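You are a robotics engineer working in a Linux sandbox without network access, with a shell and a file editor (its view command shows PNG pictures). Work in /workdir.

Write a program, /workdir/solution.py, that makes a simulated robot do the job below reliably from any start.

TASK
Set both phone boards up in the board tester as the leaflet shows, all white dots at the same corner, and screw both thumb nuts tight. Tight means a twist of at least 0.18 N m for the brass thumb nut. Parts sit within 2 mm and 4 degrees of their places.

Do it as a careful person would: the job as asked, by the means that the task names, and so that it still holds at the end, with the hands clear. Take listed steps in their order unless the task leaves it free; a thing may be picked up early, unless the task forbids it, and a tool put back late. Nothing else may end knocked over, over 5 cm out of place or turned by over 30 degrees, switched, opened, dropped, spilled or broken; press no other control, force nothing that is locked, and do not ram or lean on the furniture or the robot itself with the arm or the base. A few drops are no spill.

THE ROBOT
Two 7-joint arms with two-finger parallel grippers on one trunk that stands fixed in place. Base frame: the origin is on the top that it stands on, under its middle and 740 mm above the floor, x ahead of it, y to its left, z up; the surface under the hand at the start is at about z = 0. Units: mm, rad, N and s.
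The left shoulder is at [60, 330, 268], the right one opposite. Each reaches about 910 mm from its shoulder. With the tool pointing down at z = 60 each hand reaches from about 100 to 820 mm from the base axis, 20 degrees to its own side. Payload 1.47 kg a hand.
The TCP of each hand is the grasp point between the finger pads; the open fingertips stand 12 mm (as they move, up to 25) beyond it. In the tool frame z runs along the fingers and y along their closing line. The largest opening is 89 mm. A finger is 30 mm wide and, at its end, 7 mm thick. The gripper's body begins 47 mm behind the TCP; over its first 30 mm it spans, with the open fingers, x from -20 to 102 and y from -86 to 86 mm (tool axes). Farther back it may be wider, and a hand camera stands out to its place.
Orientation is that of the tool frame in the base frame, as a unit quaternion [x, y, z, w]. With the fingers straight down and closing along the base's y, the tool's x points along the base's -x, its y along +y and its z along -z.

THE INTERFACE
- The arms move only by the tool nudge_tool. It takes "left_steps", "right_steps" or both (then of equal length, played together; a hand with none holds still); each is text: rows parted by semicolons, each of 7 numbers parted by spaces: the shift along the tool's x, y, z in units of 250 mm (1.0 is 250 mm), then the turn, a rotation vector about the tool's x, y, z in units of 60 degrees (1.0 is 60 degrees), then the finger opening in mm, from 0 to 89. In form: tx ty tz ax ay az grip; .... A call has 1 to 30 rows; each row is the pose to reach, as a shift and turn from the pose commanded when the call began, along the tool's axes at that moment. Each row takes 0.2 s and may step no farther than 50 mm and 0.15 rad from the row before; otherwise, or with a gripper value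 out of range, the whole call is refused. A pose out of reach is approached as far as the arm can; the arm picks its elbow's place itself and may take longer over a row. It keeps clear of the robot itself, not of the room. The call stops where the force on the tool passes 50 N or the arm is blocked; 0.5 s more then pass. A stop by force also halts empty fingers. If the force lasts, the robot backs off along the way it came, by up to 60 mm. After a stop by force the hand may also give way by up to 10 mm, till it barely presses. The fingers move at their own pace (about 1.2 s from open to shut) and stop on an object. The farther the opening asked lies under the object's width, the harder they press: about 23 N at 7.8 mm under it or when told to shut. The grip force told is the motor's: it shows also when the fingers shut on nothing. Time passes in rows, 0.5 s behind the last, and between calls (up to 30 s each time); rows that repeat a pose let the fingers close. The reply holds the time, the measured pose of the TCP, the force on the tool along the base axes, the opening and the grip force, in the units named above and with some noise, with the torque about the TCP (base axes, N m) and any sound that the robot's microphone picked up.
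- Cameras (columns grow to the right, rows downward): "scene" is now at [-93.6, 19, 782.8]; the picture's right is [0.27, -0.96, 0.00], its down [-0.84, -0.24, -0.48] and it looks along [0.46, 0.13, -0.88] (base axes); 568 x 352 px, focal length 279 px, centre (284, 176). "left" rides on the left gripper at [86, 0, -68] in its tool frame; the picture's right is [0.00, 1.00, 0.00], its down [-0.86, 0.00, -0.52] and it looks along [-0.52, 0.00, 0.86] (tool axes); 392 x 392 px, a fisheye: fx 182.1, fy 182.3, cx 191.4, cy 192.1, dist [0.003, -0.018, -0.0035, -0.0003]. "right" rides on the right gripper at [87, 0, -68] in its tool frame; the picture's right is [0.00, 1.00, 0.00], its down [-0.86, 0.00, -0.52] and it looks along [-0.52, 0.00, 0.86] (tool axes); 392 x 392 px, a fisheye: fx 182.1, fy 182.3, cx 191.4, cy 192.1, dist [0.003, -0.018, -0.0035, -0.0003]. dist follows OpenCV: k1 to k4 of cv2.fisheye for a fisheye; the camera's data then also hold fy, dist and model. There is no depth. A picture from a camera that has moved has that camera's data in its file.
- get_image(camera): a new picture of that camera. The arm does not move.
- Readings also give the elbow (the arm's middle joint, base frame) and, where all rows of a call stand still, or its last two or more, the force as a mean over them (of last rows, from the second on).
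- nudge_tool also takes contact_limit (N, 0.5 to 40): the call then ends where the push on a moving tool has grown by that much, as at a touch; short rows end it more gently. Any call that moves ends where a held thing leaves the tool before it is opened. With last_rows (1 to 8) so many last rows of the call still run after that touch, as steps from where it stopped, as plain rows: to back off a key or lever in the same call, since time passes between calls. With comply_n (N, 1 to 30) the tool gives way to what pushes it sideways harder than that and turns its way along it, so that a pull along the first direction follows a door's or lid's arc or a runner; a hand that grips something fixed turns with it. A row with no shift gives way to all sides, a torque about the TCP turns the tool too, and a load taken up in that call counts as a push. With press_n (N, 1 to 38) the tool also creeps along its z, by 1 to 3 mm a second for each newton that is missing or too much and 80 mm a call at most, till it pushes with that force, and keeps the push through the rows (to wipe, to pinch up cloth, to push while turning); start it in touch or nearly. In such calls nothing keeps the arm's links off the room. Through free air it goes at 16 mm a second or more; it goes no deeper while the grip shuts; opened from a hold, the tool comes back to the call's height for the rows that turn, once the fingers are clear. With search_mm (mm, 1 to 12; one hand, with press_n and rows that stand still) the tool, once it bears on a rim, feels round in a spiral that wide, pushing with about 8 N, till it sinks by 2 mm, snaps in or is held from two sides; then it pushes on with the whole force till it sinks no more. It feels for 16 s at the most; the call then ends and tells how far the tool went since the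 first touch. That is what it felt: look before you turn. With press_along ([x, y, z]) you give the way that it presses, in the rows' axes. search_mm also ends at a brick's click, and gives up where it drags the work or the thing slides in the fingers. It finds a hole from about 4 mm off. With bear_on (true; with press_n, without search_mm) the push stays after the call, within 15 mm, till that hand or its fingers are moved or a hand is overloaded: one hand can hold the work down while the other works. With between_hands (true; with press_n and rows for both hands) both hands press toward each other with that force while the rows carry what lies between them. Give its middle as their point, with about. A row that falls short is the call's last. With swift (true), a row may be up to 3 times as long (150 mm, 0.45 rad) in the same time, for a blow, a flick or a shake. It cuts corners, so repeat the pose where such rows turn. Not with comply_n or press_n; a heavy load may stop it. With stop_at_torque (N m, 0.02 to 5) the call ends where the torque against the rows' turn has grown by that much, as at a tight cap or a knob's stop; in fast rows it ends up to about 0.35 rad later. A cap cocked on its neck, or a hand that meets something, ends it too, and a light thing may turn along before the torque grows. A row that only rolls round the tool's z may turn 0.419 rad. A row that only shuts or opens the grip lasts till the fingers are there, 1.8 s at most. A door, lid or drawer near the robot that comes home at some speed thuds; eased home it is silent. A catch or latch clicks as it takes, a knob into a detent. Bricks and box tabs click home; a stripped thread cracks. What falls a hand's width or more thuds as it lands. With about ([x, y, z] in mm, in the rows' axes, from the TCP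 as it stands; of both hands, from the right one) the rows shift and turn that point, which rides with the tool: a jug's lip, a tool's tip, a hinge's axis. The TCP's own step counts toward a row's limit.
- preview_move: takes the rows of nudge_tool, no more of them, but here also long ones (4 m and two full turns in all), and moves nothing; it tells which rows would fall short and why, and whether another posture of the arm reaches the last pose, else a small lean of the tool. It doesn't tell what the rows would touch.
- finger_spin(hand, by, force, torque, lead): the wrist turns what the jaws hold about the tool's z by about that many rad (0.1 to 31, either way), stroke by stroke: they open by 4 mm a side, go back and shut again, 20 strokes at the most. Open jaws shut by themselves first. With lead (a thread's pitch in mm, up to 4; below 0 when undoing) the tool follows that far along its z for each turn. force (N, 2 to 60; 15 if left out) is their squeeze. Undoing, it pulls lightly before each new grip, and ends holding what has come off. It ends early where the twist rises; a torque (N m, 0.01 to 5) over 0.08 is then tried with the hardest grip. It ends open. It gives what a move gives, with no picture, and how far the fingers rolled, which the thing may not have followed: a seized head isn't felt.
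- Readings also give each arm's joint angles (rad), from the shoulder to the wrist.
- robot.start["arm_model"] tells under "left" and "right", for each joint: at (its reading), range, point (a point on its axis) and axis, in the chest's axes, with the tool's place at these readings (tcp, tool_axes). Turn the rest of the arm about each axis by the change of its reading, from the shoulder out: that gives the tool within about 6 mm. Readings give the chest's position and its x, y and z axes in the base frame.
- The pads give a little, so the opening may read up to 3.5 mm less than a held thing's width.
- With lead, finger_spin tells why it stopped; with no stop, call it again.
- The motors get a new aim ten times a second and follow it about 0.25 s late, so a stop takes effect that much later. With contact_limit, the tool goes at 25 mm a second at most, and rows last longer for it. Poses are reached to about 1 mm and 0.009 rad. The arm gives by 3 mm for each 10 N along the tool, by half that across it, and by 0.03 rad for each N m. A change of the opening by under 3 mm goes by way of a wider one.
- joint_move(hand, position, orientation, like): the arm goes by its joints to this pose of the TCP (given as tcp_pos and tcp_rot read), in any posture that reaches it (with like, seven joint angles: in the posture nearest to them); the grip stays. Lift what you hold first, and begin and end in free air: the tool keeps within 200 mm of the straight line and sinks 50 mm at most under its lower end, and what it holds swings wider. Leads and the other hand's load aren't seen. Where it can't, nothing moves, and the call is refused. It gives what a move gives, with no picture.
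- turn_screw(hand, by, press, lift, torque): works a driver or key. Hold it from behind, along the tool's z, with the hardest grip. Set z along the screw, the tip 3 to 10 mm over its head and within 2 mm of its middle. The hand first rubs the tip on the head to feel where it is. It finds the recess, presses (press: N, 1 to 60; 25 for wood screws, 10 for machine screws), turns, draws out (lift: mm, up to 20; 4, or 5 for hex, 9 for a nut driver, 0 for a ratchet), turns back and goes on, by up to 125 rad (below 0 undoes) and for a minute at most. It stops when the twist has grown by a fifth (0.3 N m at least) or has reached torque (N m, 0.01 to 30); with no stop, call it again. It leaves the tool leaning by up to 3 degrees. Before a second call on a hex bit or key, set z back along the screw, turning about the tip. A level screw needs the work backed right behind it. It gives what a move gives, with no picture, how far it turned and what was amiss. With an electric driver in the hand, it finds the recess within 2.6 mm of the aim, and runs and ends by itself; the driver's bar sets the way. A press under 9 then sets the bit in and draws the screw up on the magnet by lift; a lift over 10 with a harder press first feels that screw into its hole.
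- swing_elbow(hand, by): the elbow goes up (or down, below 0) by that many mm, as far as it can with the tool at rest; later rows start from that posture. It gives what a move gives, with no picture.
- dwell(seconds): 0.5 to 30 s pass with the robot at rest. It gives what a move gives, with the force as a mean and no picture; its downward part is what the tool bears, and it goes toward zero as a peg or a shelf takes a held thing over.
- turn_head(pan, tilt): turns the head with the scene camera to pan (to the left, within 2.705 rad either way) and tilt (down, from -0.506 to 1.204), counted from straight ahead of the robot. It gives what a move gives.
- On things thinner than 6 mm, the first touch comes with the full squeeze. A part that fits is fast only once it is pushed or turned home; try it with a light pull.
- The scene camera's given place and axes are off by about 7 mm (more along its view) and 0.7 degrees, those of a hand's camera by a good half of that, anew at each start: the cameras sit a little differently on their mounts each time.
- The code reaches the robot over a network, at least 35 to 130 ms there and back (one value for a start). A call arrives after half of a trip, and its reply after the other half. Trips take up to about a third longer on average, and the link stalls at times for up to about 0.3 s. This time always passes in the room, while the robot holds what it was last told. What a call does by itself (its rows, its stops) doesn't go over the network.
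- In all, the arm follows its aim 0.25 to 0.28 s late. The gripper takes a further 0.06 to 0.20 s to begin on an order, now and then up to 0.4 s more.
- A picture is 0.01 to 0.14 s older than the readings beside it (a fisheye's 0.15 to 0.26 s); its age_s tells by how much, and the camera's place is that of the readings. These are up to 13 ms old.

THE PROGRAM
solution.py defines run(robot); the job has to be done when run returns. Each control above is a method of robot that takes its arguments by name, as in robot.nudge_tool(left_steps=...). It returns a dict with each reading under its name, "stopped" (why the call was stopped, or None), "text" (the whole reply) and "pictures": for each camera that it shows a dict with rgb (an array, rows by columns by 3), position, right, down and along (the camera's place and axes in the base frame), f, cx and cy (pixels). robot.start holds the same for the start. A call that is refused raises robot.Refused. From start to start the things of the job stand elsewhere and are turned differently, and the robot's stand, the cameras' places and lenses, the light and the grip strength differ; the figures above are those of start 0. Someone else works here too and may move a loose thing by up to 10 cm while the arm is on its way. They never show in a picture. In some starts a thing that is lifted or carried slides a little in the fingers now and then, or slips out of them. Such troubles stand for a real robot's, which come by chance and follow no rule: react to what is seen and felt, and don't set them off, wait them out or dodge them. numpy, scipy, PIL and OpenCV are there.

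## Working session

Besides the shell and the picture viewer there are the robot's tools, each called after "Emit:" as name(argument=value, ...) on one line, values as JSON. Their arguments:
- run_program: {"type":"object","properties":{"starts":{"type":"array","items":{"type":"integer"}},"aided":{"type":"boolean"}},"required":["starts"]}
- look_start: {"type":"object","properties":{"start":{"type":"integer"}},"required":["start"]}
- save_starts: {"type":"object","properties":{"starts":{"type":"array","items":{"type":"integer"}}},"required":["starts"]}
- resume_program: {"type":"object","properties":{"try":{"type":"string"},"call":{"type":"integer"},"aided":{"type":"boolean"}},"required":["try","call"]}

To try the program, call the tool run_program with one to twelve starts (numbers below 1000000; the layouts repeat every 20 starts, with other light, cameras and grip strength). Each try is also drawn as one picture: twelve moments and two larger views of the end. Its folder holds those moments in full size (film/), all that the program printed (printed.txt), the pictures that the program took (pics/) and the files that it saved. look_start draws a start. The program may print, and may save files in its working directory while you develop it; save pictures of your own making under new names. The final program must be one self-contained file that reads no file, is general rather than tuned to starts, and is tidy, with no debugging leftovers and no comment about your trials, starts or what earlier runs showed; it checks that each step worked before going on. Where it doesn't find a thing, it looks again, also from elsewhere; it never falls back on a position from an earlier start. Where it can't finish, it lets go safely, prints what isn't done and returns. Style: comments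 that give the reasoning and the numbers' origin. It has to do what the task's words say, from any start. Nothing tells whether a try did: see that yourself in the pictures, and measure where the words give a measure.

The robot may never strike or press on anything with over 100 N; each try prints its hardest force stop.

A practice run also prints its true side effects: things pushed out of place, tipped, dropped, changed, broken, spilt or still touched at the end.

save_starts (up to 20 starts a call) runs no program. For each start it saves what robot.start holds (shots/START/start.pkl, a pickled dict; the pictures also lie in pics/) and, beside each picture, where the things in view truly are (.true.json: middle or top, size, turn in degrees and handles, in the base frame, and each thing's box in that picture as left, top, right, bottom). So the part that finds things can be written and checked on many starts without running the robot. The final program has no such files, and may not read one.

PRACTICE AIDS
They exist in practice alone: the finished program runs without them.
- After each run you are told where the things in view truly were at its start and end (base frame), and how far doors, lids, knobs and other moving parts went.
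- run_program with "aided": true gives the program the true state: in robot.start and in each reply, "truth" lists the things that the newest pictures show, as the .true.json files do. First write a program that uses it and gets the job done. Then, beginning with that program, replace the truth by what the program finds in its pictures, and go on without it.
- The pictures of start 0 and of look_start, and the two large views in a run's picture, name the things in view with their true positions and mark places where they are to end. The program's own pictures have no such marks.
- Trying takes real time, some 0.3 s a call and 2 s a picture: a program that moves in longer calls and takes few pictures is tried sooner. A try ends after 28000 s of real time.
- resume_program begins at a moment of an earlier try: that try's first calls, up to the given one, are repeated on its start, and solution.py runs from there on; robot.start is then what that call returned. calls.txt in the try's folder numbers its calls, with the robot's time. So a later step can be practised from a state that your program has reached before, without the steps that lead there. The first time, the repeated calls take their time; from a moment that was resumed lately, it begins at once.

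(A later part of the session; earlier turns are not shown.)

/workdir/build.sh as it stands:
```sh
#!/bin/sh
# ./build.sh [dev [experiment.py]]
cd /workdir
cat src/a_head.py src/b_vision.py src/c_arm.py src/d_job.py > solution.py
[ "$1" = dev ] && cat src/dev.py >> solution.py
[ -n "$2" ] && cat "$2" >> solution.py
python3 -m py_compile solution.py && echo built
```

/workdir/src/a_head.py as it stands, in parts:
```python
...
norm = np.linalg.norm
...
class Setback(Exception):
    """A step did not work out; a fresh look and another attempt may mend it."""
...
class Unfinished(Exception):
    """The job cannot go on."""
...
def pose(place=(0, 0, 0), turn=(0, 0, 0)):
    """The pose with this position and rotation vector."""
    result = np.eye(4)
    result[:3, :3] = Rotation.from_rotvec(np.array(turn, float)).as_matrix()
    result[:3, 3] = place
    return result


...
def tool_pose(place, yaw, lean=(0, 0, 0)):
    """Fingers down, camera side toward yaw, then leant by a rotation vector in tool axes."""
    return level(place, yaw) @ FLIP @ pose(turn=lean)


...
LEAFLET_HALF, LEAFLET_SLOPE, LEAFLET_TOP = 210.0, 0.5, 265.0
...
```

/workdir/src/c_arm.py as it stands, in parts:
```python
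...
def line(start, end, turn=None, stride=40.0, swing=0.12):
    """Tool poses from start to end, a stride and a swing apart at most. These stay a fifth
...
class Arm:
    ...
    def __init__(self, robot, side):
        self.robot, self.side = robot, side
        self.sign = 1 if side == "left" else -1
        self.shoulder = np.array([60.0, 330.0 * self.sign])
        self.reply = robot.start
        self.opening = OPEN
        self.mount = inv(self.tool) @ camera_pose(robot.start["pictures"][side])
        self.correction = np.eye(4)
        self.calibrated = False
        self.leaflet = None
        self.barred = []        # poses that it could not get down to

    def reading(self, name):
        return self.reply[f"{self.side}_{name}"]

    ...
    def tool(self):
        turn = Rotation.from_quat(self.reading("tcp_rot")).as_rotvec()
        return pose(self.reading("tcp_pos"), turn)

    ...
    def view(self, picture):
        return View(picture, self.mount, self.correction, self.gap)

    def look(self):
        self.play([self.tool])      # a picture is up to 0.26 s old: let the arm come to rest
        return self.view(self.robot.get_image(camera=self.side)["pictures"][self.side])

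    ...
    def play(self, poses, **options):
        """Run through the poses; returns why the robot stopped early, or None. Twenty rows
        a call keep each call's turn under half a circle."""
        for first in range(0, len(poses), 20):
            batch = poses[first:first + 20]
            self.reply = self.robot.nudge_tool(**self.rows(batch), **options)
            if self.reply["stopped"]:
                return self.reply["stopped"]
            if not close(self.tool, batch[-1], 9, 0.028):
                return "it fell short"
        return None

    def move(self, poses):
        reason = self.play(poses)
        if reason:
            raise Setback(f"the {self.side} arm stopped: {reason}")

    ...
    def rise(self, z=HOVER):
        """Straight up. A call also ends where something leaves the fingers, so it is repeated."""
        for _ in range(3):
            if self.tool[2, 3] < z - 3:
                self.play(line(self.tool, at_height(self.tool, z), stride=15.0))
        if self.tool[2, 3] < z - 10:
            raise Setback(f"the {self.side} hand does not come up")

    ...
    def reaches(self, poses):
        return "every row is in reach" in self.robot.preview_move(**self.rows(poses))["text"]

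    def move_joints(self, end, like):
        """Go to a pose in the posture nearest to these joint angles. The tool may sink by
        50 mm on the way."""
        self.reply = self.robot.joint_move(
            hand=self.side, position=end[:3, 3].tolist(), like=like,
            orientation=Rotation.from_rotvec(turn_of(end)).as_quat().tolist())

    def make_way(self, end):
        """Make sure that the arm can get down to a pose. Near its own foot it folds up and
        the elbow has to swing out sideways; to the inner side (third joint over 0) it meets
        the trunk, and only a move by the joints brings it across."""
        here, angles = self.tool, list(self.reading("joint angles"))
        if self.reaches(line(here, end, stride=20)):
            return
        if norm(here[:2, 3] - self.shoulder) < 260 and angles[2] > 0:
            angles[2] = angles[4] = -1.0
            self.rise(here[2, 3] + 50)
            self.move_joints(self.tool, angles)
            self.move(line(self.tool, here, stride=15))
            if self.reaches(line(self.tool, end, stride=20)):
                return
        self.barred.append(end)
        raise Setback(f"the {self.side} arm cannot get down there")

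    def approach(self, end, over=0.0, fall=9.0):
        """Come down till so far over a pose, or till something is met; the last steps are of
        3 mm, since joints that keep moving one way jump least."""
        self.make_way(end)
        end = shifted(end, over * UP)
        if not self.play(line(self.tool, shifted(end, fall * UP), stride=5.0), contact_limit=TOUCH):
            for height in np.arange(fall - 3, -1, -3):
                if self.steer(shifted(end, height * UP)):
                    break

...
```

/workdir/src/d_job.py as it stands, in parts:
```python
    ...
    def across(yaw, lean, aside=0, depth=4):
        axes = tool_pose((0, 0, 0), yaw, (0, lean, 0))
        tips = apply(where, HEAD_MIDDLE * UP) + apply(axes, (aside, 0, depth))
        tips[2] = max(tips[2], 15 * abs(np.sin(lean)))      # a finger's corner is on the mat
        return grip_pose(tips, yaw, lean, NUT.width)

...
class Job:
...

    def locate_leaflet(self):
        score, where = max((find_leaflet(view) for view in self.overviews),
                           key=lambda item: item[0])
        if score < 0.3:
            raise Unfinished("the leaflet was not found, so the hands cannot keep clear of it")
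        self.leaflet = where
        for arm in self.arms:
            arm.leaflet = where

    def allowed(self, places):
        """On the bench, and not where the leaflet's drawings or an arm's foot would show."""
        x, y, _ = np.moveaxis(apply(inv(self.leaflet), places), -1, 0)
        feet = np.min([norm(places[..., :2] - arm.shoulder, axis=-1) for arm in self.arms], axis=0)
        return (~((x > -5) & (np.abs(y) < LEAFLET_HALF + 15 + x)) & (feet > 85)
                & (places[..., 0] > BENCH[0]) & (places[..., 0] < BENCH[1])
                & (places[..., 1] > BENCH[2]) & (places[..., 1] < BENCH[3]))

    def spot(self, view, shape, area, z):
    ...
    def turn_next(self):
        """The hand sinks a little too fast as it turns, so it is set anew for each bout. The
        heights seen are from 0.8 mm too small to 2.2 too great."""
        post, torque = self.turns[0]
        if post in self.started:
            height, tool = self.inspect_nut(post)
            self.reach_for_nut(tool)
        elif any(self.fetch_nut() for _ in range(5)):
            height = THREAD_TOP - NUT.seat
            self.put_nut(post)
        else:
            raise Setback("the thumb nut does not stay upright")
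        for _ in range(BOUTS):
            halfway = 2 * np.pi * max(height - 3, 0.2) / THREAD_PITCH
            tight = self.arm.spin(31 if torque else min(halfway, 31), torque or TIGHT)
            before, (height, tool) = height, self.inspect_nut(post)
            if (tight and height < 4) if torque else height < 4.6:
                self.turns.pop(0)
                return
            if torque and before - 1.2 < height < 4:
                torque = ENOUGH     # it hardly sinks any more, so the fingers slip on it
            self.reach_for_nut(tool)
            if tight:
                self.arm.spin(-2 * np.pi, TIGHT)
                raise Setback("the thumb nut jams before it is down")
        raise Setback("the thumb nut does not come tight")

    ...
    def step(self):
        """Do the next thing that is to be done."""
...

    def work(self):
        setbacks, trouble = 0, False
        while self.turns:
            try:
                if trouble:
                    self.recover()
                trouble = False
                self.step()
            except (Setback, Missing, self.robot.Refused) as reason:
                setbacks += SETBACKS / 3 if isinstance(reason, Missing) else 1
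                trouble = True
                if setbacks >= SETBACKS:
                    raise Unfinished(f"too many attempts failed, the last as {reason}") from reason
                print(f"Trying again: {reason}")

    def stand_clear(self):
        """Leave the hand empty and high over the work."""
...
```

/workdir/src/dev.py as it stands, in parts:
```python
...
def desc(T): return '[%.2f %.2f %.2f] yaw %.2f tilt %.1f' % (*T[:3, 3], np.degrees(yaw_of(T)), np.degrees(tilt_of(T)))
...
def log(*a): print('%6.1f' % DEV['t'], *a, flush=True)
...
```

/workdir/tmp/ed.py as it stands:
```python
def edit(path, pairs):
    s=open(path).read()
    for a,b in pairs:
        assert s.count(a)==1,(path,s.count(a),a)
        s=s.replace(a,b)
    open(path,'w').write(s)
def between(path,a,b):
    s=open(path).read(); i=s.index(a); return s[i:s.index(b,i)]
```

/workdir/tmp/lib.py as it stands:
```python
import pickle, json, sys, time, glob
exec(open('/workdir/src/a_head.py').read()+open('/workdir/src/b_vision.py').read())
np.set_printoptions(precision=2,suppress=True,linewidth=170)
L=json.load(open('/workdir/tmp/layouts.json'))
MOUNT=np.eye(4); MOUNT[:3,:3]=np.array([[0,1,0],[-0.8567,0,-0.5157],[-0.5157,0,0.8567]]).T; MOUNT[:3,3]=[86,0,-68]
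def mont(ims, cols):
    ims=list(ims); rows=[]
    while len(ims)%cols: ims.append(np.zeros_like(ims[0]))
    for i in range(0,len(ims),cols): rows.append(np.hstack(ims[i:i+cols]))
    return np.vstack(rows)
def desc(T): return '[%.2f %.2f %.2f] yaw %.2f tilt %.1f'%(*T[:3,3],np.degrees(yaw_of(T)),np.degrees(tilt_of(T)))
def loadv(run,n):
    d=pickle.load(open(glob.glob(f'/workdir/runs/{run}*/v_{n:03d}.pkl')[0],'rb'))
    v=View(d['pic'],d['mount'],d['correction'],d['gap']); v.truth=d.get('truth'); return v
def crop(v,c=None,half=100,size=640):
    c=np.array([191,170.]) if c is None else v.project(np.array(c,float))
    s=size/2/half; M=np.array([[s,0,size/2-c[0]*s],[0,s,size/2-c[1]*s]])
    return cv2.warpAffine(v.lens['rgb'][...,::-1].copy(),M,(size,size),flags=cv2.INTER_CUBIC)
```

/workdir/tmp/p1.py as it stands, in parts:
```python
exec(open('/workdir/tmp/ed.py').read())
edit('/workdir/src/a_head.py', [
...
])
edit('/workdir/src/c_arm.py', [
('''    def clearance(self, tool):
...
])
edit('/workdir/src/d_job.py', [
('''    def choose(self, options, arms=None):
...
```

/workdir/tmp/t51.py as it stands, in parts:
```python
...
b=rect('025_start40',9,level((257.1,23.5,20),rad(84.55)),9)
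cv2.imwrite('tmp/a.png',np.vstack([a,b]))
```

```bash
cd /workdir && cp src/d_job.py tmp/d_job_031.py && cp src/c_arm.py tmp/c_arm_031.py && cat > tmp/p2.py <<'EOF'
exec(open('/workdir/tmp/ed.py').read())
C='/workdir/src/c_arm.py'; D='/workdir/src/d_job.py'
edit(C, [
('''        self.barred = []        # poses that it could not get down to
''','''        self.barred = []        # poses that it could not get down to
        self.stalled = False    # whether it has fallen short since it last made way
'''),
('''                return "it fell short"
''','''                self.stalled = True
                return "it fell short"
'''),
(between(C, '    def make_way(self, end):', '    def approach(self'),
'''    def make_way(self, end):
        """Make sure that the arm can get down to a pose. Near its own foot it folds up and
        the elbow has to swing out sideways; to the inner side (third joint over 0) it meets
        the trunk, and only a move by the joints brings it across. The preview may miss that."""
        here, angles = self.tool, list(self.reading("joint angles"))
        inward = norm(here[:2, 3] - self.shoulder) < 260 and angles[2] > 0
        if inward and (self.stalled or not self.reaches(line(here, end, stride=20))):
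            self.stalled = False
            angles[2] = angles[4] = -1.0
            self.rise(here[2, 3] + 50)
            self.move_joints(self.tool, angles)
            self.move(line(self.tool, here, stride=15))
        if not self.reaches(line(self.tool, end, stride=20)):
            self.barred.append(end)
            raise Setback(f"the {self.side} arm cannot get down there")

'''),
])
edit(D, [
(between(D, '    def locate_leaflet(self):', '    def allowed(self'),
'''    def locate_leaflet(self):
        """Till the leaflet is found, a hand can only look about from higher than its top."""
        left = self.arms[0]
        for place in (None, (320, 280), (320, 20), (400, 150)):
            if place:
                left.rise(LEAFLET_TOP + 55)
                left.move(line(left.tool, tool_pose((*place, left.tool[2, 3]), np.pi)))
                self.overviews.append(left.look())
            score, where = max(map(find_leaflet, self.overviews), key=lambda item: item[0])
            if score > 0.3:
                self.leaflet = where
                for arm in self.arms:
                    arm.leaflet = where
                return
        raise Unfinished("the leaflet was not found, so the hands cannot keep clear of it")

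'''),
('''    def work(self):
        setbacks, trouble = 0, False
''','''    def work(self):
        """A ValueError comes from a fit that had nothing to go on; a new look mends that too."""
        setbacks, trouble = 0, False
'''),
('''            except (Setback, Missing, self.robot.Refused) as reason:
''','''            except (Setback, Missing, ValueError, self.robot.Refused) as reason:
'''),
])
EOF
python3 tmp/p2.py && cat > tmp/e31.py <<'EOF'

def experiment(robot):
    """Pretend that the first pictures show no leaflet, to try the search for it."""
    job = Job(robot)
    print('first', [(round(s, 2), desc(w)) for s, w in map(find_leaflet, job.overviews)])
    real = find_leaflet
    def blind(view):
        score, where = real(view)
        if not hasattr(view, 'n'):
            return 0.0, None
        log('leaflet in look', view.n, round(score, 2), desc(where))
        return (score, where) if view.n >= 3 else (0.0, None)
    globals()['find_leaflet'] = blind
    job.step(); job.step()
    log('calibrated', job.arm.calibrated, desc(job.leaflet))
    job.stand_clear()
EOF
./build.sh dev tmp/e31.py
```

```text
built
```

Emit:
run_program(starts=[79,53,55], aided=true)

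```text
start 79: the program ran to its end; ended at 51 s after 38 calls; force stops 0; side effects: none; picture: runs/032_start79/film.png
truly, at the start (base frame, mm): tester base middle [231.0, 166.0, 29.0], turned 104.0 degrees; locating plate middle [378.0, 378.0, 22.0], turned -72.0 degrees; signal board middle [368.0, -15.0, 19.0], turned -88.0 degrees; pin plate middle [459.0, 404.0, 22.0], turned -72.0 degrees; logic board middle [296.0, -17.0, 19.0], turned -88.0 degrees; pressure plate middle [297.0, 351.0, 21.0], turned -72.0 degrees; brass thumb nut middle [211.0, -17.0, 8.0], turned 64.0 degrees; brass thumb nut middle [472.0, -57.0, 8.0], turned -155.0 degrees; board rest middle [333.0, -44.0, 9.0], turned -88.0 degrees; board tester leaflet middle [645.0, 107.0, 133.0], turned -87.0 degrees; plate rest middle [378.0, 378.0, 9.0], turned -72.0 degrees; insulating tape middle [660.0, -350.0, 10.0], turned -90.0 degrees
truly, at the end (base frame, mm): tester base middle [231.0, 166.0, 29.0], turned 104.0 degrees; locating plate middle [378.0, 378.0, 22.0], turned -72.0 degrees; signal board middle [368.0, -15.0, 19.0], turned -88.0 degrees; pin plate middle [459.0, 404.0, 22.0], turned -72.0 degrees; logic board middle [296.0, -17.0, 19.0], turned -88.0 degrees; pressure plate middle [297.0, 351.0, 21.0], turned -72.0 degrees; brass thumb nut middle [211.0, -17.0, 8.0], turned 64.0 degrees; brass thumb nut middle [472.0, -57.0, 8.0], turned -155.0 degrees; plate rest middle [378.0, 378.0, 9.0], turned -72.0 degrees; board rest middle [333.0, -44.0, 9.0], turned -88.0 degrees; board tester leaflet middle [645.0, 107.0, 133.0], turned -87.0 degrees
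                                                                                                  .                                                                                                                                                                                                                                                                                                                                                                                                               .                                                                                                                                                                                                                                                                                                                                                                                                               .                                                                                                                                                                                                                                                                                                                                                                                                               .                                                                                                                                                                                                                                                                                                                                                                                                               .                                                                                                                                                                                                                                                                                                                                                                                                               .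                                                                                                                                                                                                                                                                                                                                                                                                               .

start 53: the program ran to its end; ended at 51 s after 36 calls; force stops 0; side effects: none; picture: runs/032_start53/film.png
truly, at the start (base frame, mm): tester base middle [352.0, 2.0, 29.0], turned -19.0 degrees; locating plate middle [338.0, 207.0, 22.0], turned -67.0 degrees; signal board middle [421.0, -143.0, 19.0], turned -82.0 degrees; pin plate middle [416.0, 241.0, 22.0], turned -67.0 degrees; logic board middle [350.0, -153.0, 19.0], turned -82.0 degrees; pressure plate middle [260.0, 174.0, 21.0], turned -67.0 degrees; brass thumb nut middle [153.0, -44.0, 8.0], turned -29.0 degrees; brass thumb nut middle [461.0, -221.0, 17.0], turned 156.0 degrees; board rest middle [389.0, -175.0, 9.0], turned -82.0 degrees; plate rest middle [338.0, 207.0, 9.0], turned -67.0 degrees; board tester leaflet middle [623.0, -26.0, 133.0], turned -93.0 degrees
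truly, at the end (base frame, mm): tester base middle [352.0, 2.0, 29.0], turned -19.0 degrees; locating plate middle [338.0, 207.0, 22.0], turned -67.0 degrees; signal board middle [421.0, -143.0, 19.0], turned -82.0 degrees; pin plate middle [416.0, 241.0, 22.0], turned -67.0 degrees; logic board middle [350.0, -153.0, 19.0], turned -82.0 degrees; pressure plate middle [260.0, 174.0, 21.0], turned -67.0 degrees; brass thumb nut middle [153.0, -44.0, 8.0], turned -29.0 degrees; brass thumb nut middle [461.0, -221.0, 17.0], turned 156.0 degrees; plate rest middle [338.0, 207.0, 9.0], turned -67.0 degrees; board tester leaflet middle [623.0, -26.0, 133.0], turned -93.0 degrees; board rest middle [389.0, -175.0, 9.0], turned -82.0 degrees
                                                                                                  .                                                                                                                                                                                                                                                                                                                                                                                                               .                                                                                                                                                                                                                                                                                                                                                                                                               .                                                                                                                                                                                                                                                                                                                                                                                                               .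                                                                                                                                                                                                                                                                                                                                                                                                               .                                                                                                                                                                                                                                                                                                                                                                                                               .                                                                                                                                                                                                                                                                                                                                                                                                               .

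start 55: the program ran to its end; ended at 49 s after 36 calls; force stops 0; side effects: none; picture: runs/032_start55/film.png
truly, at the start (base frame, mm): tester base middle [299.0, 172.0, 29.0], turned -88.0 degrees; locating plate middle [290.0, 372.0, 22.0], turned -90.0 degrees; signal board middle [320.0, -9.0, 19.0], turned -108.0 degrees; pin plate middle [375.0, 372.0, 22.0], turned -90.0 degrees; logic board middle [251.0, 13.0, 19.0], turned -108.0 degrees; pressure plate middle [205.0, 372.0, 21.0], turned -90.0 degrees; brass thumb nut middle [342.0, -158.0, 8.0], turned -129.0 degrees; brass thumb nut middle [343.0, -91.0, 12.0], turned -95.0 degrees; board tester leaflet middle [577.0, 202.0, 133.0], turned -80.0 degrees; board rest middle [277.0, -25.0, 9.0], turned -108.0 degrees; plate rest middle [290.0, 372.0, 9.0], turned -90.0 degrees
truly, at the end (base frame, mm): tester base middle [299.0, 172.0, 29.0], turned -88.0 degrees; locating plate middle [290.0, 372.0, 22.0], turned -90.0 degrees; signal board middle [320.0, -9.0, 19.0], turned -108.0 degrees; pin plate middle [375.0, 372.0, 22.0], turned -90.0 degrees; logic board middle [251.0, 13.0, 19.0], turned -108.0 degrees; pressure plate middle [205.0, 372.0, 21.0], turned -90.0 degrees; brass thumb nut middle [342.0, -158.0, 8.0], turned -129.0 degrees; brass thumb nut middle [343.0, -91.0, 12.0], turned -95.0 degrees; board tester leaflet middle [577.0, 202.0, 133.0], turned -80.0 degrees; plate rest middle [290.0, 372.0, 9.0], turned -90.0 degrees; board rest middle [277.0, -25.0, 9.0], turned -108.0 degrees
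                                                                                                  .                                                                                                                                                                                                                                                                                                                                                                                                               .                                                                                                                                                                                                                                                                                                                                                                                                               .                                                                                                                                                                                                                                                                                                                                                                                                               .                                                                                                                                                                                                                                                                                                                                                                                                               .                                                                                                                                                                                                                                                                                                                                                                                                               .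                                                                                                                                                                                                                                                                                                                                                                                                               .
```

```bash
cd /workdir && for d in runs/032*; do echo == $d; grep -E "first|leaflet in|calibrated|SETBACK|Trace|Error|look [123] left" $d/printed.txt | awk '!s[$3$4$5$6]++' | cut -c1-170; done
```

```text
== runs/032_start53
first [(0.75, '[520.00 -28.00 0.00] yaw -3.00 tilt 0.0'), (0.7, '[524.00 -16.00 0.00] yaw -3.00 tilt 0.0')]
   5.6 #3 look 1 left [321.6 280.9 349.3] yaw -180.0 lean [ 0. -0.] j7 -156 elbow z 513 
   5.6 leaflet in look 1 0.76 [520.00 -24.00 0.00] yaw -3.00 tilt 0.0
  11.3 #6 look 2 left [318.0 17.7 351.7] yaw -180.0 lean [-0. -0.] j7 -131 elbow z 565 
  11.3 leaflet in look 2 0.76 [520.00 -28.00 0.00] yaw -3.00 tilt 0.0
  15.3 #9 look 3 left [400.8 150.2 352.3] yaw -180.0 lean [-0. -0.] j7 -150 elbow z 564 
  15.3 leaflet in look 3 0.75 [520.00 -24.00 0.00] yaw -3.00 tilt 0.0
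  46.0 calibrated True [520.00 -24.00 0.00] yaw -3.00 tilt 0.0
== runs/032_start55
first [(0.69, '[480.00 188.00 0.00] yaw 9.00 tilt 0.0'), (0.73, '[480.00 184.00 0.00] yaw 10.50 tilt 0.0')]
   3.6 #3 look 1 left [319.4 281.3 330.6] yaw -180.0 lean [-0.  -0.1] j7 -132 elbow z 456 
   3.6 leaflet in look 1 0.73 [484.00 180.00 0.00] yaw 9.00 tilt 0.0
   9.3 #6 look 2 left [318.7 17.6 332.1] yaw -180.0 lean [-0.  -0.1] j7 -120 elbow z 559 
   9.3 leaflet in look 2 0.74 [484.00 184.00 0.00] yaw 10.50 tilt 0.0
  13.5 #9 look 3 left [400.7 150.5 330.2] yaw -179.9 lean [0.  0.2] j7 -133 elbow z 542 
  13.5 leaflet in look 3 0.69 [480.00 192.00 0.00] yaw 9.00 tilt 0.0
  44.4 calibrated True [480.00 192.00 0.00] yaw 9.00 tilt 0.0
== runs/032_start79
first [(0.7, '[552.00 92.00 0.00] yaw 3.00 tilt 0.0'), (0.66, '[548.00 124.00 0.00] yaw 3.00 tilt 0.0')]
   3.5 #3 look 1 left [319.6 279.5 330.1] yaw 180.0 lean [0. 0.] j7 -157 elbow z 512 
   3.5 leaflet in look 1 0.72 [552.00 100.00 0.00] yaw 3.00 tilt 0.0
   9.2 #6 look 2 left [320.8 20.1 330.7] yaw 180.0 lean [-0.  0.] j7 -131 elbow z 564 
   9.2 leaflet in look 2 0.7 [548.00 104.00 0.00] yaw 3.00 tilt 0.0
  13.3 #9 look 3 left [400.4 150.6 331.5] yaw 180.0 lean [0. 0.] j7 -150 elbow z 561 
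  13.3 leaflet in look 3 0.67 [552.00 88.00 0.00] yaw 3.00 tilt 0.0
  46.5 calibrated True [552.00 88.00 0.00] yaw 3.00 tilt 0.0
```

```bash
cd /workdir && ./build.sh && wc -l solution.py && awk 'length>100' solution.py | wc -l; python3 -m pyflakes solution.py 2>&1 | head; python3 - <<'EOF'
import re,ast
s=open('/workdir/solution.py').read()
t=ast.parse(s)
names=set()
for n in ast.walk(t):
    if isinstance(n,(ast.FunctionDef,ast.ClassDef)): names.add(n.name)
for n in t.body:
    if isinstance(n,ast.Assign):
        for x in ast.walk(n.targets[0]):
            if isinstance(x,ast.Name): names.add(x.id)
print('used once:',[n for n in sorted(names) if len(re.findall(r'\b'+n+r'\b',s))<2])
attrs=set(re.findall(r'self\.(\w+) *=',s))
print('attrs never read:',[a for a in attrs if len(re.findall(r'\.'+a+r'\b',s))<2])
EOF
grep -nE "truth|pickle|open\(|print\(|trial|earlier|start [0-9]|\brun[s ]|TODO|debug" solution.py; echo; grep -nE "score[s]? [0-9]|scores? .*0\.[0-9]|heights seen|fits touches|were measured|stands out by" solution.py; sed -n '/def press_home/,/def stack_next/p' solution.py
```

```text
built
1838 solution.py
0
python3.13: No module named pyflakes
used once: []
attrs never read: []
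1103:        # pressure plate's other end up by 8 mm, so the first is only run halfway down till
1811:                print(f"Trying again: {reason}")
1834:        print("Both boards are set up in the tester and both thumb nuts are tight.")
1836:        print(f"Not finished, as {reason}. Not done: {job.left_to_do()}.")

117:# (-x, -y). The sizes were measured in calibrated close-ups and by touch.
240:    fits touches on the table at openings from 15 to 89 within 0.3 mm."""
586:    """The fit or its half turn, whichever has the dot in its place. A dot stands out by 0.3
611:    fits score 0.38 and more, false ones under 0.2), nor at a height where things can lie."""
1162:            if score > 0.3:
1250:        if fit.quality < 0.84:      # a right fit scores 0.94 and more, a wrong one up to 0.79
1653:        # on its head score 0.76 and more if it is, and else under 0.6.
1755:        heights seen are from 0.8 mm too small to 2.2 too great."""
    def press_home(self, shape, where, seat):
        """Touch a board with the shut fingertips and tell whether it lies in its pocket; on a
        wall it stands 2.5 mm higher. From there it is slid on, as the fingertips grip it better
        than the plate does. They go 4 mm farther than needed, since up to 3.5 are lost in the
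        give of arm and pads, and the far wall stops it."""
        arm = self.arm
        turn = np.pi * (where[:3, 0] @ arm.tool[:3, 0] < 0)
        start, end = (grip_pose((*item[:2, 3], shape.seat + CHIP_TOP), yaw_of(item) + turn, 0, 0)
                      for item in (where, seat))
        arm.grip(4)
        arm.move(line(arm.tool, at_height(start, arm.tool[2, 3])))
        arm.approach(start, 9, fall=3)
        touched = arm.feel(shifted(start, -3 * UP))
        home = touched and abs(arm.tool[2, 3] - start[2, 3]) < 1.3
        if touched and not home:
            way = (end[:3, 3] - start[:3, 3]) / (apart(end, start) + 1e-6)
            slid = at_height(shifted(end, 4 * way), arm.tool[2, 3])
            arm.play([arm.tool] * 3 + line(arm.tool, slid, stride=0.5) + [slid], press_n=3)
            self.square_up(shape, end)
        arm.rise()
        arm.grip(OPEN)
        return home

    def square_up(self, shape, over_seat):
        """A board with one long edge up on a wall hardly slides. The fingers close 1 mm over
        the walls: they push that edge in, and pass over a board that lies in its pocket."""
        arm = self.arm
        tool = at_height(over_seat, shape.seat + WALL + 1 + fingertip(shape.width))
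        arm.rise(arm.tool[2, 3] + 9)
        arm.grip(shape.width + PLAY)
        arm.move(line(arm.tool, at_height(tool, arm.tool[2, 3])))
        arm.approach(tool, fall=6)
        if arm.tool[2, 3] < tool[2, 3] + 1.5:
            arm.settle(tool, 0.6)
            arm.grip(shape.width - 6)
            arm.grip(shape.width + PLAY)

    def stack_next(self):
```

```bash
cd /workdir && python3 - <<'EOF'
exec(open('/workdir/tmp/ed.py').read())
edit('/workdir/src/d_job.py', [
("# a right fit scores 0.94 and more, a wrong one up to 0.79", "# right fits score over 0.9, wrong ones under 0.8"),
('''it is set anew for each bout. The
        heights seen are from 0.8 mm too small to 2.2 too great."""''',
'''it is set anew for each bout. The
        camera may give a nut's height 1 mm too small or 2 mm too great."""'''),
])
EOF
./build.sh && cp solution.py tmp/final_a.py && md5sum solution.py && grep -c "dev hooks" solution.py
```

```text
built
8cd6387e4bc8f64b01456fd6b155d936  solution.py
0
```

Emit:
run_program(starts=[119,100,101,102,103])

```text
start 119: the program ran to its end; ended at 552 s after 2019 calls; force stops 0; side effects: none; picture: runs/033_start119/film.png
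truly, at the start (base frame, mm): tester base middle [231.0, 166.0, 29.0], turned 104.0 degrees; locating plate middle [378.0, 378.0, 22.0], turned -72.0 degrees; signal board middle [368.0, -15.0, 19.0], turned -88.0 degrees; pin plate middle [459.0, 404.0, 22.0], turned -72.0 degrees; logic board middle [296.0, -17.0, 19.0], turned -88.0 degrees; pressure plate middle [297.0, 352.0, 21.0], turned -72.0 degrees; brass thumb nut middle [211.0, -17.0, 8.0], turned 64.0 degrees; brass thumb nut middle [472.0, -57.0, 8.0], turned -155.0 degrees; board rest middle [333.0, -44.0, 9.0], turned -88.0 degrees; board tester leaflet middle [645.0, 107.0, 133.0], turned -87.0 degrees; plate rest middle [378.0, 378.0, 9.0], turned -72.0 degrees; insulating tape middle [660.0, -350.0, 10.0], turned -90.0 degrees; enamel mug middle [650.0, 650.0, 40.0], turned 60.0 degrees
truly, at the end (base frame, mm): tester base middle [231.0, 166.0, 29.0], turned 104.0 degrees; locating plate middle [231.0, 167.0, 25.0], turned 104.0 degrees; signal board middle [231.0, 167.0, 28.0], turned 104.0 degrees; pin plate middle [300.0, 206.0, 5.0], turned 96.0 degrees; logic board middle [296.0, -17.0, 19.0], turned -88.0 degrees; pressure plate middle [297.0, 352.0, 21.0], turned -72.0 degrees; brass thumb nut middle [211.0, -17.0, 8.0], turned 64.0 degrees; brass thumb nut middle [472.0, -57.0, 8.0], turned -155.0 degrees; plate rest middle [378.0, 378.0, 9.0], turned -72.0 degrees; board tester leaflet middle [645.0, 107.0, 133.0], turned -87.0 degrees; board rest middle [333.0, -44.0, 9.0], turned -88.0 degrees
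Trying again: the left arm stopped: stopped in row 9 (left hand): the held thing left the tool; the commanded pose is now the measured one
Trying again: the fingers met something on the way to the pin plate
Trying again: the fingers met something on the way to the pin plate
Trying again: the fingers met something on the way to the pin plate
Trying again: the fingers met something on the way to the pin plate
Trying again: the fingers met something on the way to the pin plate
Trying again: the tester was not found
Trying again: the tester was not found
Not finished, as too many attempts failed, the last as the tester was not found. Not done: the pin plate is not in place; the logic board is not in place; the pressure plate is not in place; 2 of the thumb nuts may not be tight.

start 100: the program ran to its end; ended at 939 s after 557 calls; force stops 0; side effects: none; picture: runs/033_start100/film.png
truly, at the start (base frame, mm): tester base middle [256.0, 22.0, 29.0], turned 85.0 degrees; locating plate middle [370.0, 289.0, 22.0], turned -103.0 degrees; signal board middle [489.0, -83.0, 19.0], turned -101.0 degrees; pin plate middle [453.0, 270.0, 22.0], turned -103.0 degrees; logic board middle [418.0, -69.0, 19.0], turned -101.0 degrees; pressure plate middle [287.0, 308.0, 21.0], turned -103.0 degrees; brass thumb nut middle [241.0, -213.0, 8.0], turned -54.0 degrees; brass thumb nut middle [493.0, -173.0, 17.0], turned -91.0 degrees; board rest middle [448.0, -103.0, 9.0], turned -101.0 degrees; board tester leaflet middle [659.0, 14.0, 133.0], turned -88.0 degrees; plate rest middle [370.0, 289.0, 9.0], turned -103.0 degrees
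truly, at the end (base frame, mm): tester base middle [256.0, 23.0, 29.0], turned 84.0 degrees; locating plate middle [257.0, 23.0, 25.0], turned 84.0 degrees; pin plate middle [256.0, 22.0, 34.0], turned 84.0 degrees; logic board middle [257.0, 22.0, 37.0], turned 84.0 degrees; pressure plate middle [256.0, 23.0, 42.0], turned 84.0 degrees; brass thumb nut middle [261.0, 71.0, 54.0], turned -137.0 degrees; brass thumb nut middle [252.0, -25.0, 54.0], turned -5.0 degrees; plate rest middle [370.0, 289.0, 9.0], turned -103.0 degrees; board rest middle [448.0, -103.0, 9.0], turned -101.0 degrees; board tester leaflet middle [659.0, 14.0, 133.0], turned -88.0 degrees
Both boards are set up in the tester and both thumb nuts are tight.

start 101: the program ran to its end; ended at 1038 s after 565 calls; force stops 0; side effects: none; picture: runs/033_start101/film.png
truly, at the start (base frame, mm): tester base middle [305.0, 63.0, 29.0], turned -82.0 degrees; locating plate middle [334.0, 304.0, 22.0], turned -95.0 degrees; signal board middle [427.0, -123.0, 19.0], turned -98.0 degrees; pin plate middle [419.0, 296.0, 22.0], turned -95.0 degrees; logic board middle [356.0, -114.0, 19.0], turned -98.0 degrees; pressure plate middle [249.0, 312.0, 21.0], turned -95.0 degrees; brass thumb nut middle [158.0, -149.0, 8.0], turned -84.0 degrees; brass thumb nut middle [437.0, -215.0, 17.0], turned 73.0 degrees; board tester leaflet middle [589.0, -7.0, 133.0], turned -89.0 degrees; board rest middle [388.0, -146.0, 9.0], turned -98.0 degrees; plate rest middle [334.0, 304.0, 9.0], turned -95.0 degrees
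truly, at the end (base frame, mm): tester base middle [305.0, 63.0, 29.0], turned -82.0 degrees; locating plate middle [306.0, 63.0, 25.0], turned -82.0 degrees; pin plate middle [306.0, 63.0, 34.0], turned -82.0 degrees; logic board middle [306.0, 63.0, 37.0], turned -82.0 degrees; pressure plate middle [305.0, 63.0, 42.0], turned -82.0 degrees; brass thumb nut middle [312.0, 15.0, 54.0], turned -165.0 degrees; brass thumb nut middle [299.0, 110.0, 54.0], turned -101.0 degrees; board rest middle [388.0, -146.0, 9.0], turned -98.0 degrees; board tester leaflet middle [589.0, -7.0, 133.0], turned -89.0 degrees; plate rest middle [334.0, 304.0, 9.0], turned -95.0 degrees
Both boards are set up in the tester and both thumb nuts are tight.

start 102: the program ran to its end; ended at 1517 s after 1077 calls; force stops 0; side effects: none; picture: runs/033_start102/film.png
truly, at the start (base frame, mm): tester base middle [133.0, 95.0, 29.0], turned 92.0 degrees; locating plate middle [325.0, 362.0, 22.0], turned -73.0 degrees; signal board middle [348.0, 65.0, 19.0], turned -89.0 degrees; pin plate middle [406.0, 387.0, 22.0], turned -73.0 degrees; logic board middle [276.0, 63.0, 19.0], turned -89.0 degrees; pressure plate middle [244.0, 336.0, 21.0], turned -73.0 degrees; brass thumb nut middle [388.0, -199.0, 8.0], turned 35.0 degrees; brass thumb nut middle [463.0, -48.0, 8.0], turned -25.0 degrees; board tester leaflet middle [609.0, 150.0, 133.0], turned -90.0 degrees; plate rest middle [325.0, 362.0, 9.0], turned -73.0 degrees; board rest middle [312.0, 36.0, 9.0], turned -89.0 degrees; insulating tape middle [610.0, -350.0, 10.0], turned -90.0 degrees
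truly, at the end (base frame, mm): tester base middle [133.0, 95.0, 29.0], turned 91.0 degrees; locating plate middle [132.0, 95.0, 25.0], turned 91.0 degrees; pin plate middle [133.0, 96.0, 34.0], turned 91.0 degrees; logic board middle [133.0, 95.0, 37.0], turned 91.0 degrees; pressure plate middle [133.0, 95.0, 42.0], turned 91.0 degrees; brass thumb nut middle [131.0, 143.0, 54.0], turned 37.0 degrees; brass thumb nut middle [134.0, 47.0, 54.0], turned 148.0 degrees; board rest middle [312.0, 36.0, 9.0], turned -89.0 degrees; plate rest middle [325.0, 362.0, 9.0], turned -73.0 degrees
Trying again: the left arm stopped: stopped in row 9 (left hand): the held thing left the tool; the commanded pose is now the measured one
Trying again: the signal board was not found within reach
Trying again: the left arm stopped: stopped in row 16 (left hand): the held thing left the tool; the commanded pose is now the measured one
Trying again: the other hand did not get hold of the signal board
Trying again: the signal board lay upside down
Trying again: the thumb nut slipped out of the fingers
Trying again: the thumb nut slipped out of the fingers
Trying again: the thumb nut is not in the hand as it should be
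Both boards are set up in the tester and both thumb nuts are tight.

start 103: the program ran to its end; ended at 827 s after 506 calls; force stops 0; side effects: none; picture: runs/033_start103/film.png
truly, at the start (base frame, mm): tester base middle [267.0, 104.0, 29.0], turned -160.0 degrees; locating plate middle [347.0, 304.0, 22.0], turned -106.0 degrees; signal board middle [359.0, -56.0, 19.0], turned -82.0 degrees; pin plate middle [429.0, 281.0, 22.0], turned -106.0 degrees; logic board middle [288.0, -66.0, 19.0], turned -82.0 degrees; pressure plate middle [265.0, 327.0, 21.0], turned -106.0 degrees; brass thumb nut middle [340.0, -150.0, 17.0], turned -162.0 degrees; brass thumb nut middle [493.0, -182.0, 8.0], turned 103.0 degrees; plate rest middle [347.0, 304.0, 9.0], turned -106.0 degrees; board tester leaflet middle [633.0, 71.0, 133.0], turned -93.0 degrees; board rest middle [328.0, -89.0, 9.0], turned -82.0 degrees; insulating tape middle [660.0, -450.0, 10.0], turned -90.0 degrees
truly, at the end (base frame, mm): tester base middle [267.0, 104.0, 29.0], turned -160.0 degrees; locating plate middle [268.0, 104.0, 25.0], turned -160.0 degrees; pin plate middle [267.0, 104.0, 34.0], turned -160.0 degrees; logic board middle [267.0, 103.0, 37.0], turned -160.0 degrees; pressure plate middle [268.0, 104.0, 42.0], turned -160.0 degrees; brass thumb nut middle [222.0, 88.0, 54.0], turned 109.0 degrees; brass thumb nut middle [312.0, 121.0, 54.0], turned -47.0 degrees; board rest middle [328.0, -89.0, 9.0], turned -82.0 degrees; plate rest middle [347.0, 304.0, 9.0], turned -106.0 degrees; board tester leaflet middle [633.0, 71.0, 133.0], turned -93.0 degrees
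Both boards are set up in the tester and both thumb nuts are tight.
```

View /workdir/runs/033_start119/film.png

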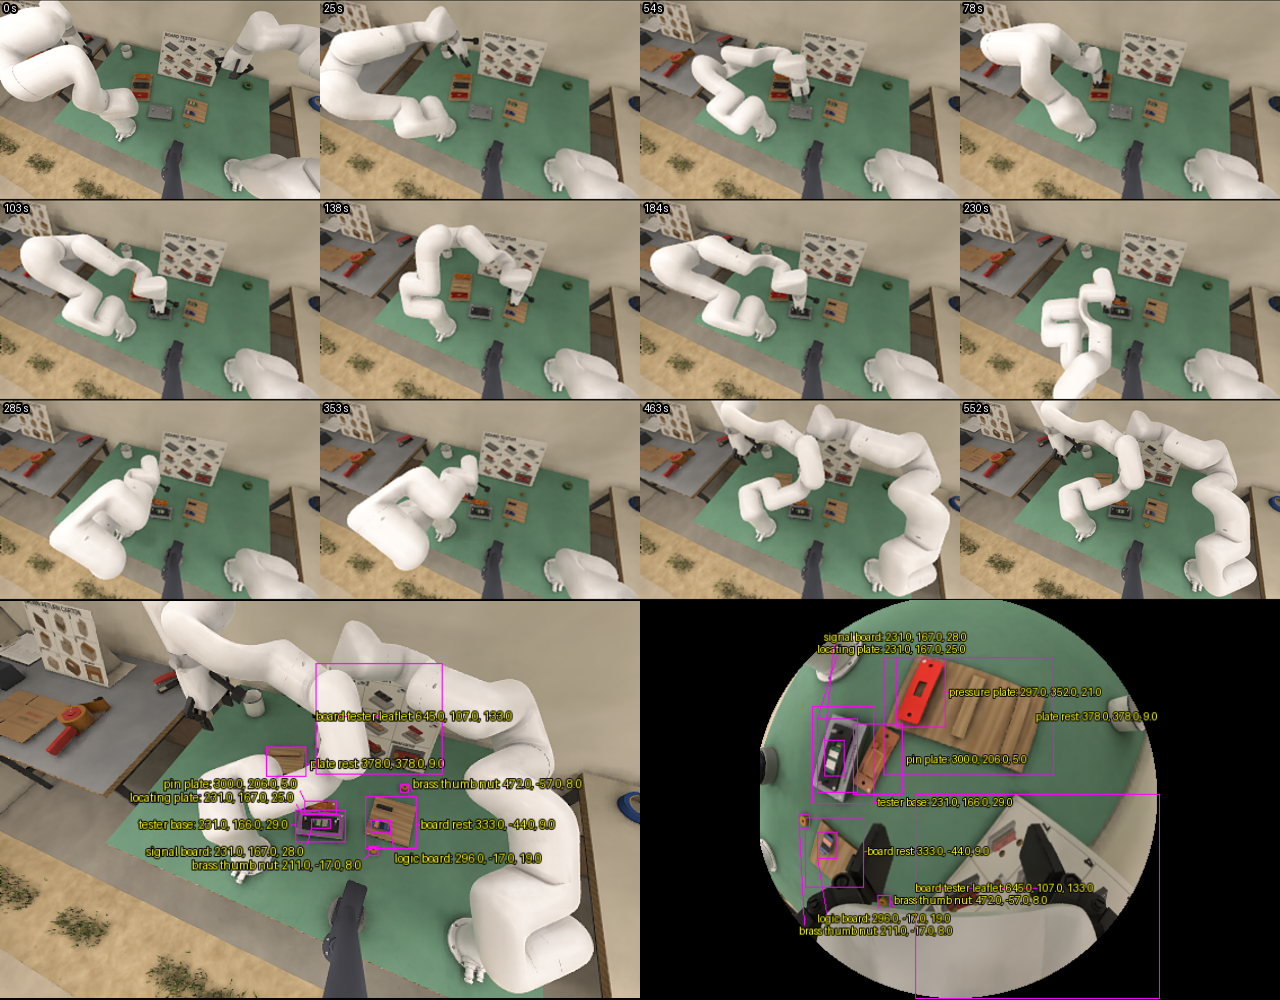

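```bash
cd /workdir; ls runs/033_start119/pics | grep png | tr '\n' ' '; echo; awk '{k=$4; if(k!=p){ if(p) print f"-"l, t"s", p, n; f=$1; t=$2; n=0} l=$1; n++; p=k} END{print f"-"l,t,p,n}' runs/033_start119/calls.txt | awk '$2+0>170' | awk '{printf "%s | ", $0} END{print ""}' | fold -w 220 | head -60
```

```text
000_left.png 000_right.png 000_scene.png 012_left.png 018_left.png 024_left.png 029_left.png 038_left.png 045_left.png 051_left.png 058_left.png 068_left.png 078_left.png 096_left.png 103_left.png 1269_right.png 126_left.png 1274_right.png 135_left.png 1451_right.png 1463_right.png 152_left.png 159_left.png 1744_right.png 1749_right.png 184_left.png 1920_right.png 1934_right.png 202_left.png 212_left.png 229_left.png 245_left.png 264_left.png 274_left.png 286_left.png 294_left.png 302_left.png 320_left.png 340_left.png 360_left.png 398_left.png 416_left.png 447_left.png 484_left.png 787_right.png 792_right.png 797_right.png 972_right.png 984_right.png 
160-160 172.2s get_image 1 | 161-162 174.3s nudge_tool 2 | 163-163 175.1s preview_move 1 | 164-168 177.1s nudge_tool 5 | 169-173 184.8s preview_move 5 | 174-175 188.4s nudge_tool 2 | 176-176 189.2s get_image 1 | 177-181 
189.8s preview_move 5 | 182-184 194.7s nudge_tool 3 | 185-185 197.9s get_image 1 | 186-189 198.2s preview_move 4 | 190-190 200.0s nudge_tool 1 | 191-191 200.1s preview_move 1 | 192-200 202.8s nudge_tool 9 | 201-201 212.2
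s get_image 1 | 202-202 213.8s nudge_tool 1 | 203-203 213.9s preview_move 1 | 204-207 218.4s nudge_tool 4 | 208-208 225.0s swing_elbow 1 | 209-213 225.1s preview_move 5 | 214-215 227.6s nudge_tool 2 | 216-216 228.4s get_
image 1 | 217-217 229.5s swing_elbow 1 | 218-230 229.6s preview_move 13 | 231-233 234.9s nudge_tool 3 | 234-234 237.9s get_image 1 | 235-239 238.4s preview_move 5 | 240-242 243.2s nudge_tool 3 | 243-243 246.4s get_image 
1 | 244-252 246.8s preview_move 9 | 253-254 249.0s nudge_tool 2 | 255-255 249.8s get_image 1 | 256-256 251.5s swing_elbow 1 | 257-260 251.6s preview_move 4 | 261-262 252.8s nudge_tool 2 | 263-263 253.6s get_image 1 | 264
-264 254.8s swing_elbow 1 | 265-267 254.8s preview_move 3 | 268-269 256.4s nudge_tool 2 | 270-270 257.2s get_image 1 | 271-272 259.2s nudge_tool 2 | 273-273 260.1s preview_move 1 | 274-278 262.0s nudge_tool 5 | 279-279 2
70.2s swing_elbow 1 | 280-284 270.3s preview_move 5 | 285-286 272.3s nudge_tool 2 | 287-287 273.1s get_image 1 | 288-291 273.5s preview_move 4 | 292-292 275.3s nudge_tool 1 | 293-293 275.4s preview_move 1 | 294-298 278.7
s nudge_tool 5 | 299-303 283.5s preview_move 5 | 304-305 284.9s nudge_tool 2 | 306-306 285.7s get_image 1 | 307-310 286.1s preview_move 4 | 311-311 287.9s nudge_tool 1 | 312-312 288.0s preview_move 1 | 313-318 291.3s nud
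ge_tool 6 | 319-323 297.5s preview_move 5 | 324-325 299.1s nudge_tool 2 | 326-326 299.9s get_image 1 | 327-359 300.4s preview_move 33 | 360-362 307.1s nudge_tool 3 | 363-363 310.3s get_image 1 | 364-378 310.8s preview_mo
ve 15 | 379-380 314.0s nudge_tool 2 | 381-381 314.8s get_image 1 | 382-392 315.2s preview_move 11 | 393-393 317.3s nudge_tool 1 | 394-394 317.4s preview_move 1 | 395-399 320.5s nudge_tool 5 | 400-408 325.5s preview_move 
9 | 409-410 328.0s nudge_tool 2 | 411-411 328.8s get_image 1 | 412-430 329.2s preview_move 19 | 431-431 331.8s nudge_tool 1 | 432-432 331.9s preview_move 1 | 433-438 334.9s nudge_tool 6 | 439-443 341.0s preview_move 5 | 
444-446 345.9s nudge_tool 3 | 447-447 349.2s get_image 1 | 448-479 349.7s preview_move 32 | 480-480 353.2s nudge_tool 1 | 481-481 353.2s preview_move 1 | 482-489 356.2s nudge_tool 8 | 490-491 364.3s preview_move 2 | 492-
492 367.5s nudge_tool 1 | 493-493 374.4s joint_move 1 | 494-744 374.5s preview_move 251 | 745-746 396.7s nudge_tool 2 | 747-747 397.5s get_image 1 | 748-749 397.6s preview_move 2 | 750-751 400.1s nudge_tool 2 | 752-752 4
00.9s get_image 1 | 753-754 401.0s preview_move 2 | 755-756 404.6s nudge_tool 2 | 757-757 405.4s get_image 1 | 758-928 405.5s preview_move 171 | 929-930 421.8s nudge_tool 2 | 931-931 422.6s get_image 1 | 932-940 422.7s p
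review_move 9 | 941-942 426.8s nudge_tool 2 | 943-943 427.6s get_image 1 | 944-1061 427.7s preview_move 118 | 1062-1063 437.3s nudge_tool 2 | 1064-1224 438.1s preview_move 161 | 1225-1226 453.2s nudge_tool 2 | 1227-1227 
454.1s get_image 1 | 1228-1229 454.1s preview_move 2 | 1230-1231 457.8s nudge_tool 2 | 1232-1232 458.6s get_image 1 | 1233-1405 458.7s preview_move 173 | 1406-1407 474.5s nudge_tool 2 | 1408-1408 475.3s get_image 1 | 140
9-1417 475.4s preview_move 9 | 1418-1419 479.4s nudge_tool 2 | 1420-1420 480.3s get_image 1 | 1421-1536 480.4s preview_move 116 | 1537-1538 489.3s nudge_tool 2 | 1539-1697 490.1s preview_move 159 | 1698-1699 504.7s nudge
_tool 2 | 1700-1700 505.5s get_image 1 | 1701-1702 505.6s preview_move 2 | 1703-1704 509.4s nudge_tool 2 | 1705-1705 510.2s get_image 1 | 1706-1871 510.3s preview_move 166 | 1872-1874 526.7s nudge_tool 3 | 1875-1875 529.
3s get_image 1 | 1876-1885 529.4s preview_move 10 | 1886-1888 534.7s nudge_tool 3 | 1889-1889 537.9s get_image 1 | 1890-1890 538.8s swing_elbow 1 | 1891-1931 538.8s preview_move 41 | 1932-1932 543.0s swing_elbow 1 | 1933
-1972 543.0s preview_move 40 | 1973-1973 546.4s swing_elbow 1 | 1974-2016 546.5s preview_move 43 | 2017-2019 550.1 nudge_tool 3 | 
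```

```bash
cd /workdir && cat runs/033_start119/pics/229_left.json | head -c 700; echo; cat > tmp/t52.py <<'EOF'
from lib import *
ims=[]
for n in (184,212,229,245,264,274,302,320,340,398,447,484):
    im=cv2.imread(f'runs/033_start119/pics/{n}_left.png'); im=cv2.resize(im,None,fx=1.0,fy=1.0); cv2.putText(im,str(n),(5,20),0,0.7,(255,255,255),2); ims.append(im)
cv2.imwrite('tmp/a.png',mont(ims,4))
EOF
python3 tmp/t52.py
```

```text
{"position": [432.3, 487.5, 102.4], "right": [0.9502, 0.3117, -0.0013], "down": [0.2676, -0.8136, 0.5162], "along": [0.1599, -0.4908, -0.8564], "f": 182.1, "cx": 191.4, "cy": 192.1, "fy": 182.3, "dist": [0.003, -0.018, -0.0035, -0.0003], "model": "fisheye", "age_s": 0.229}
```

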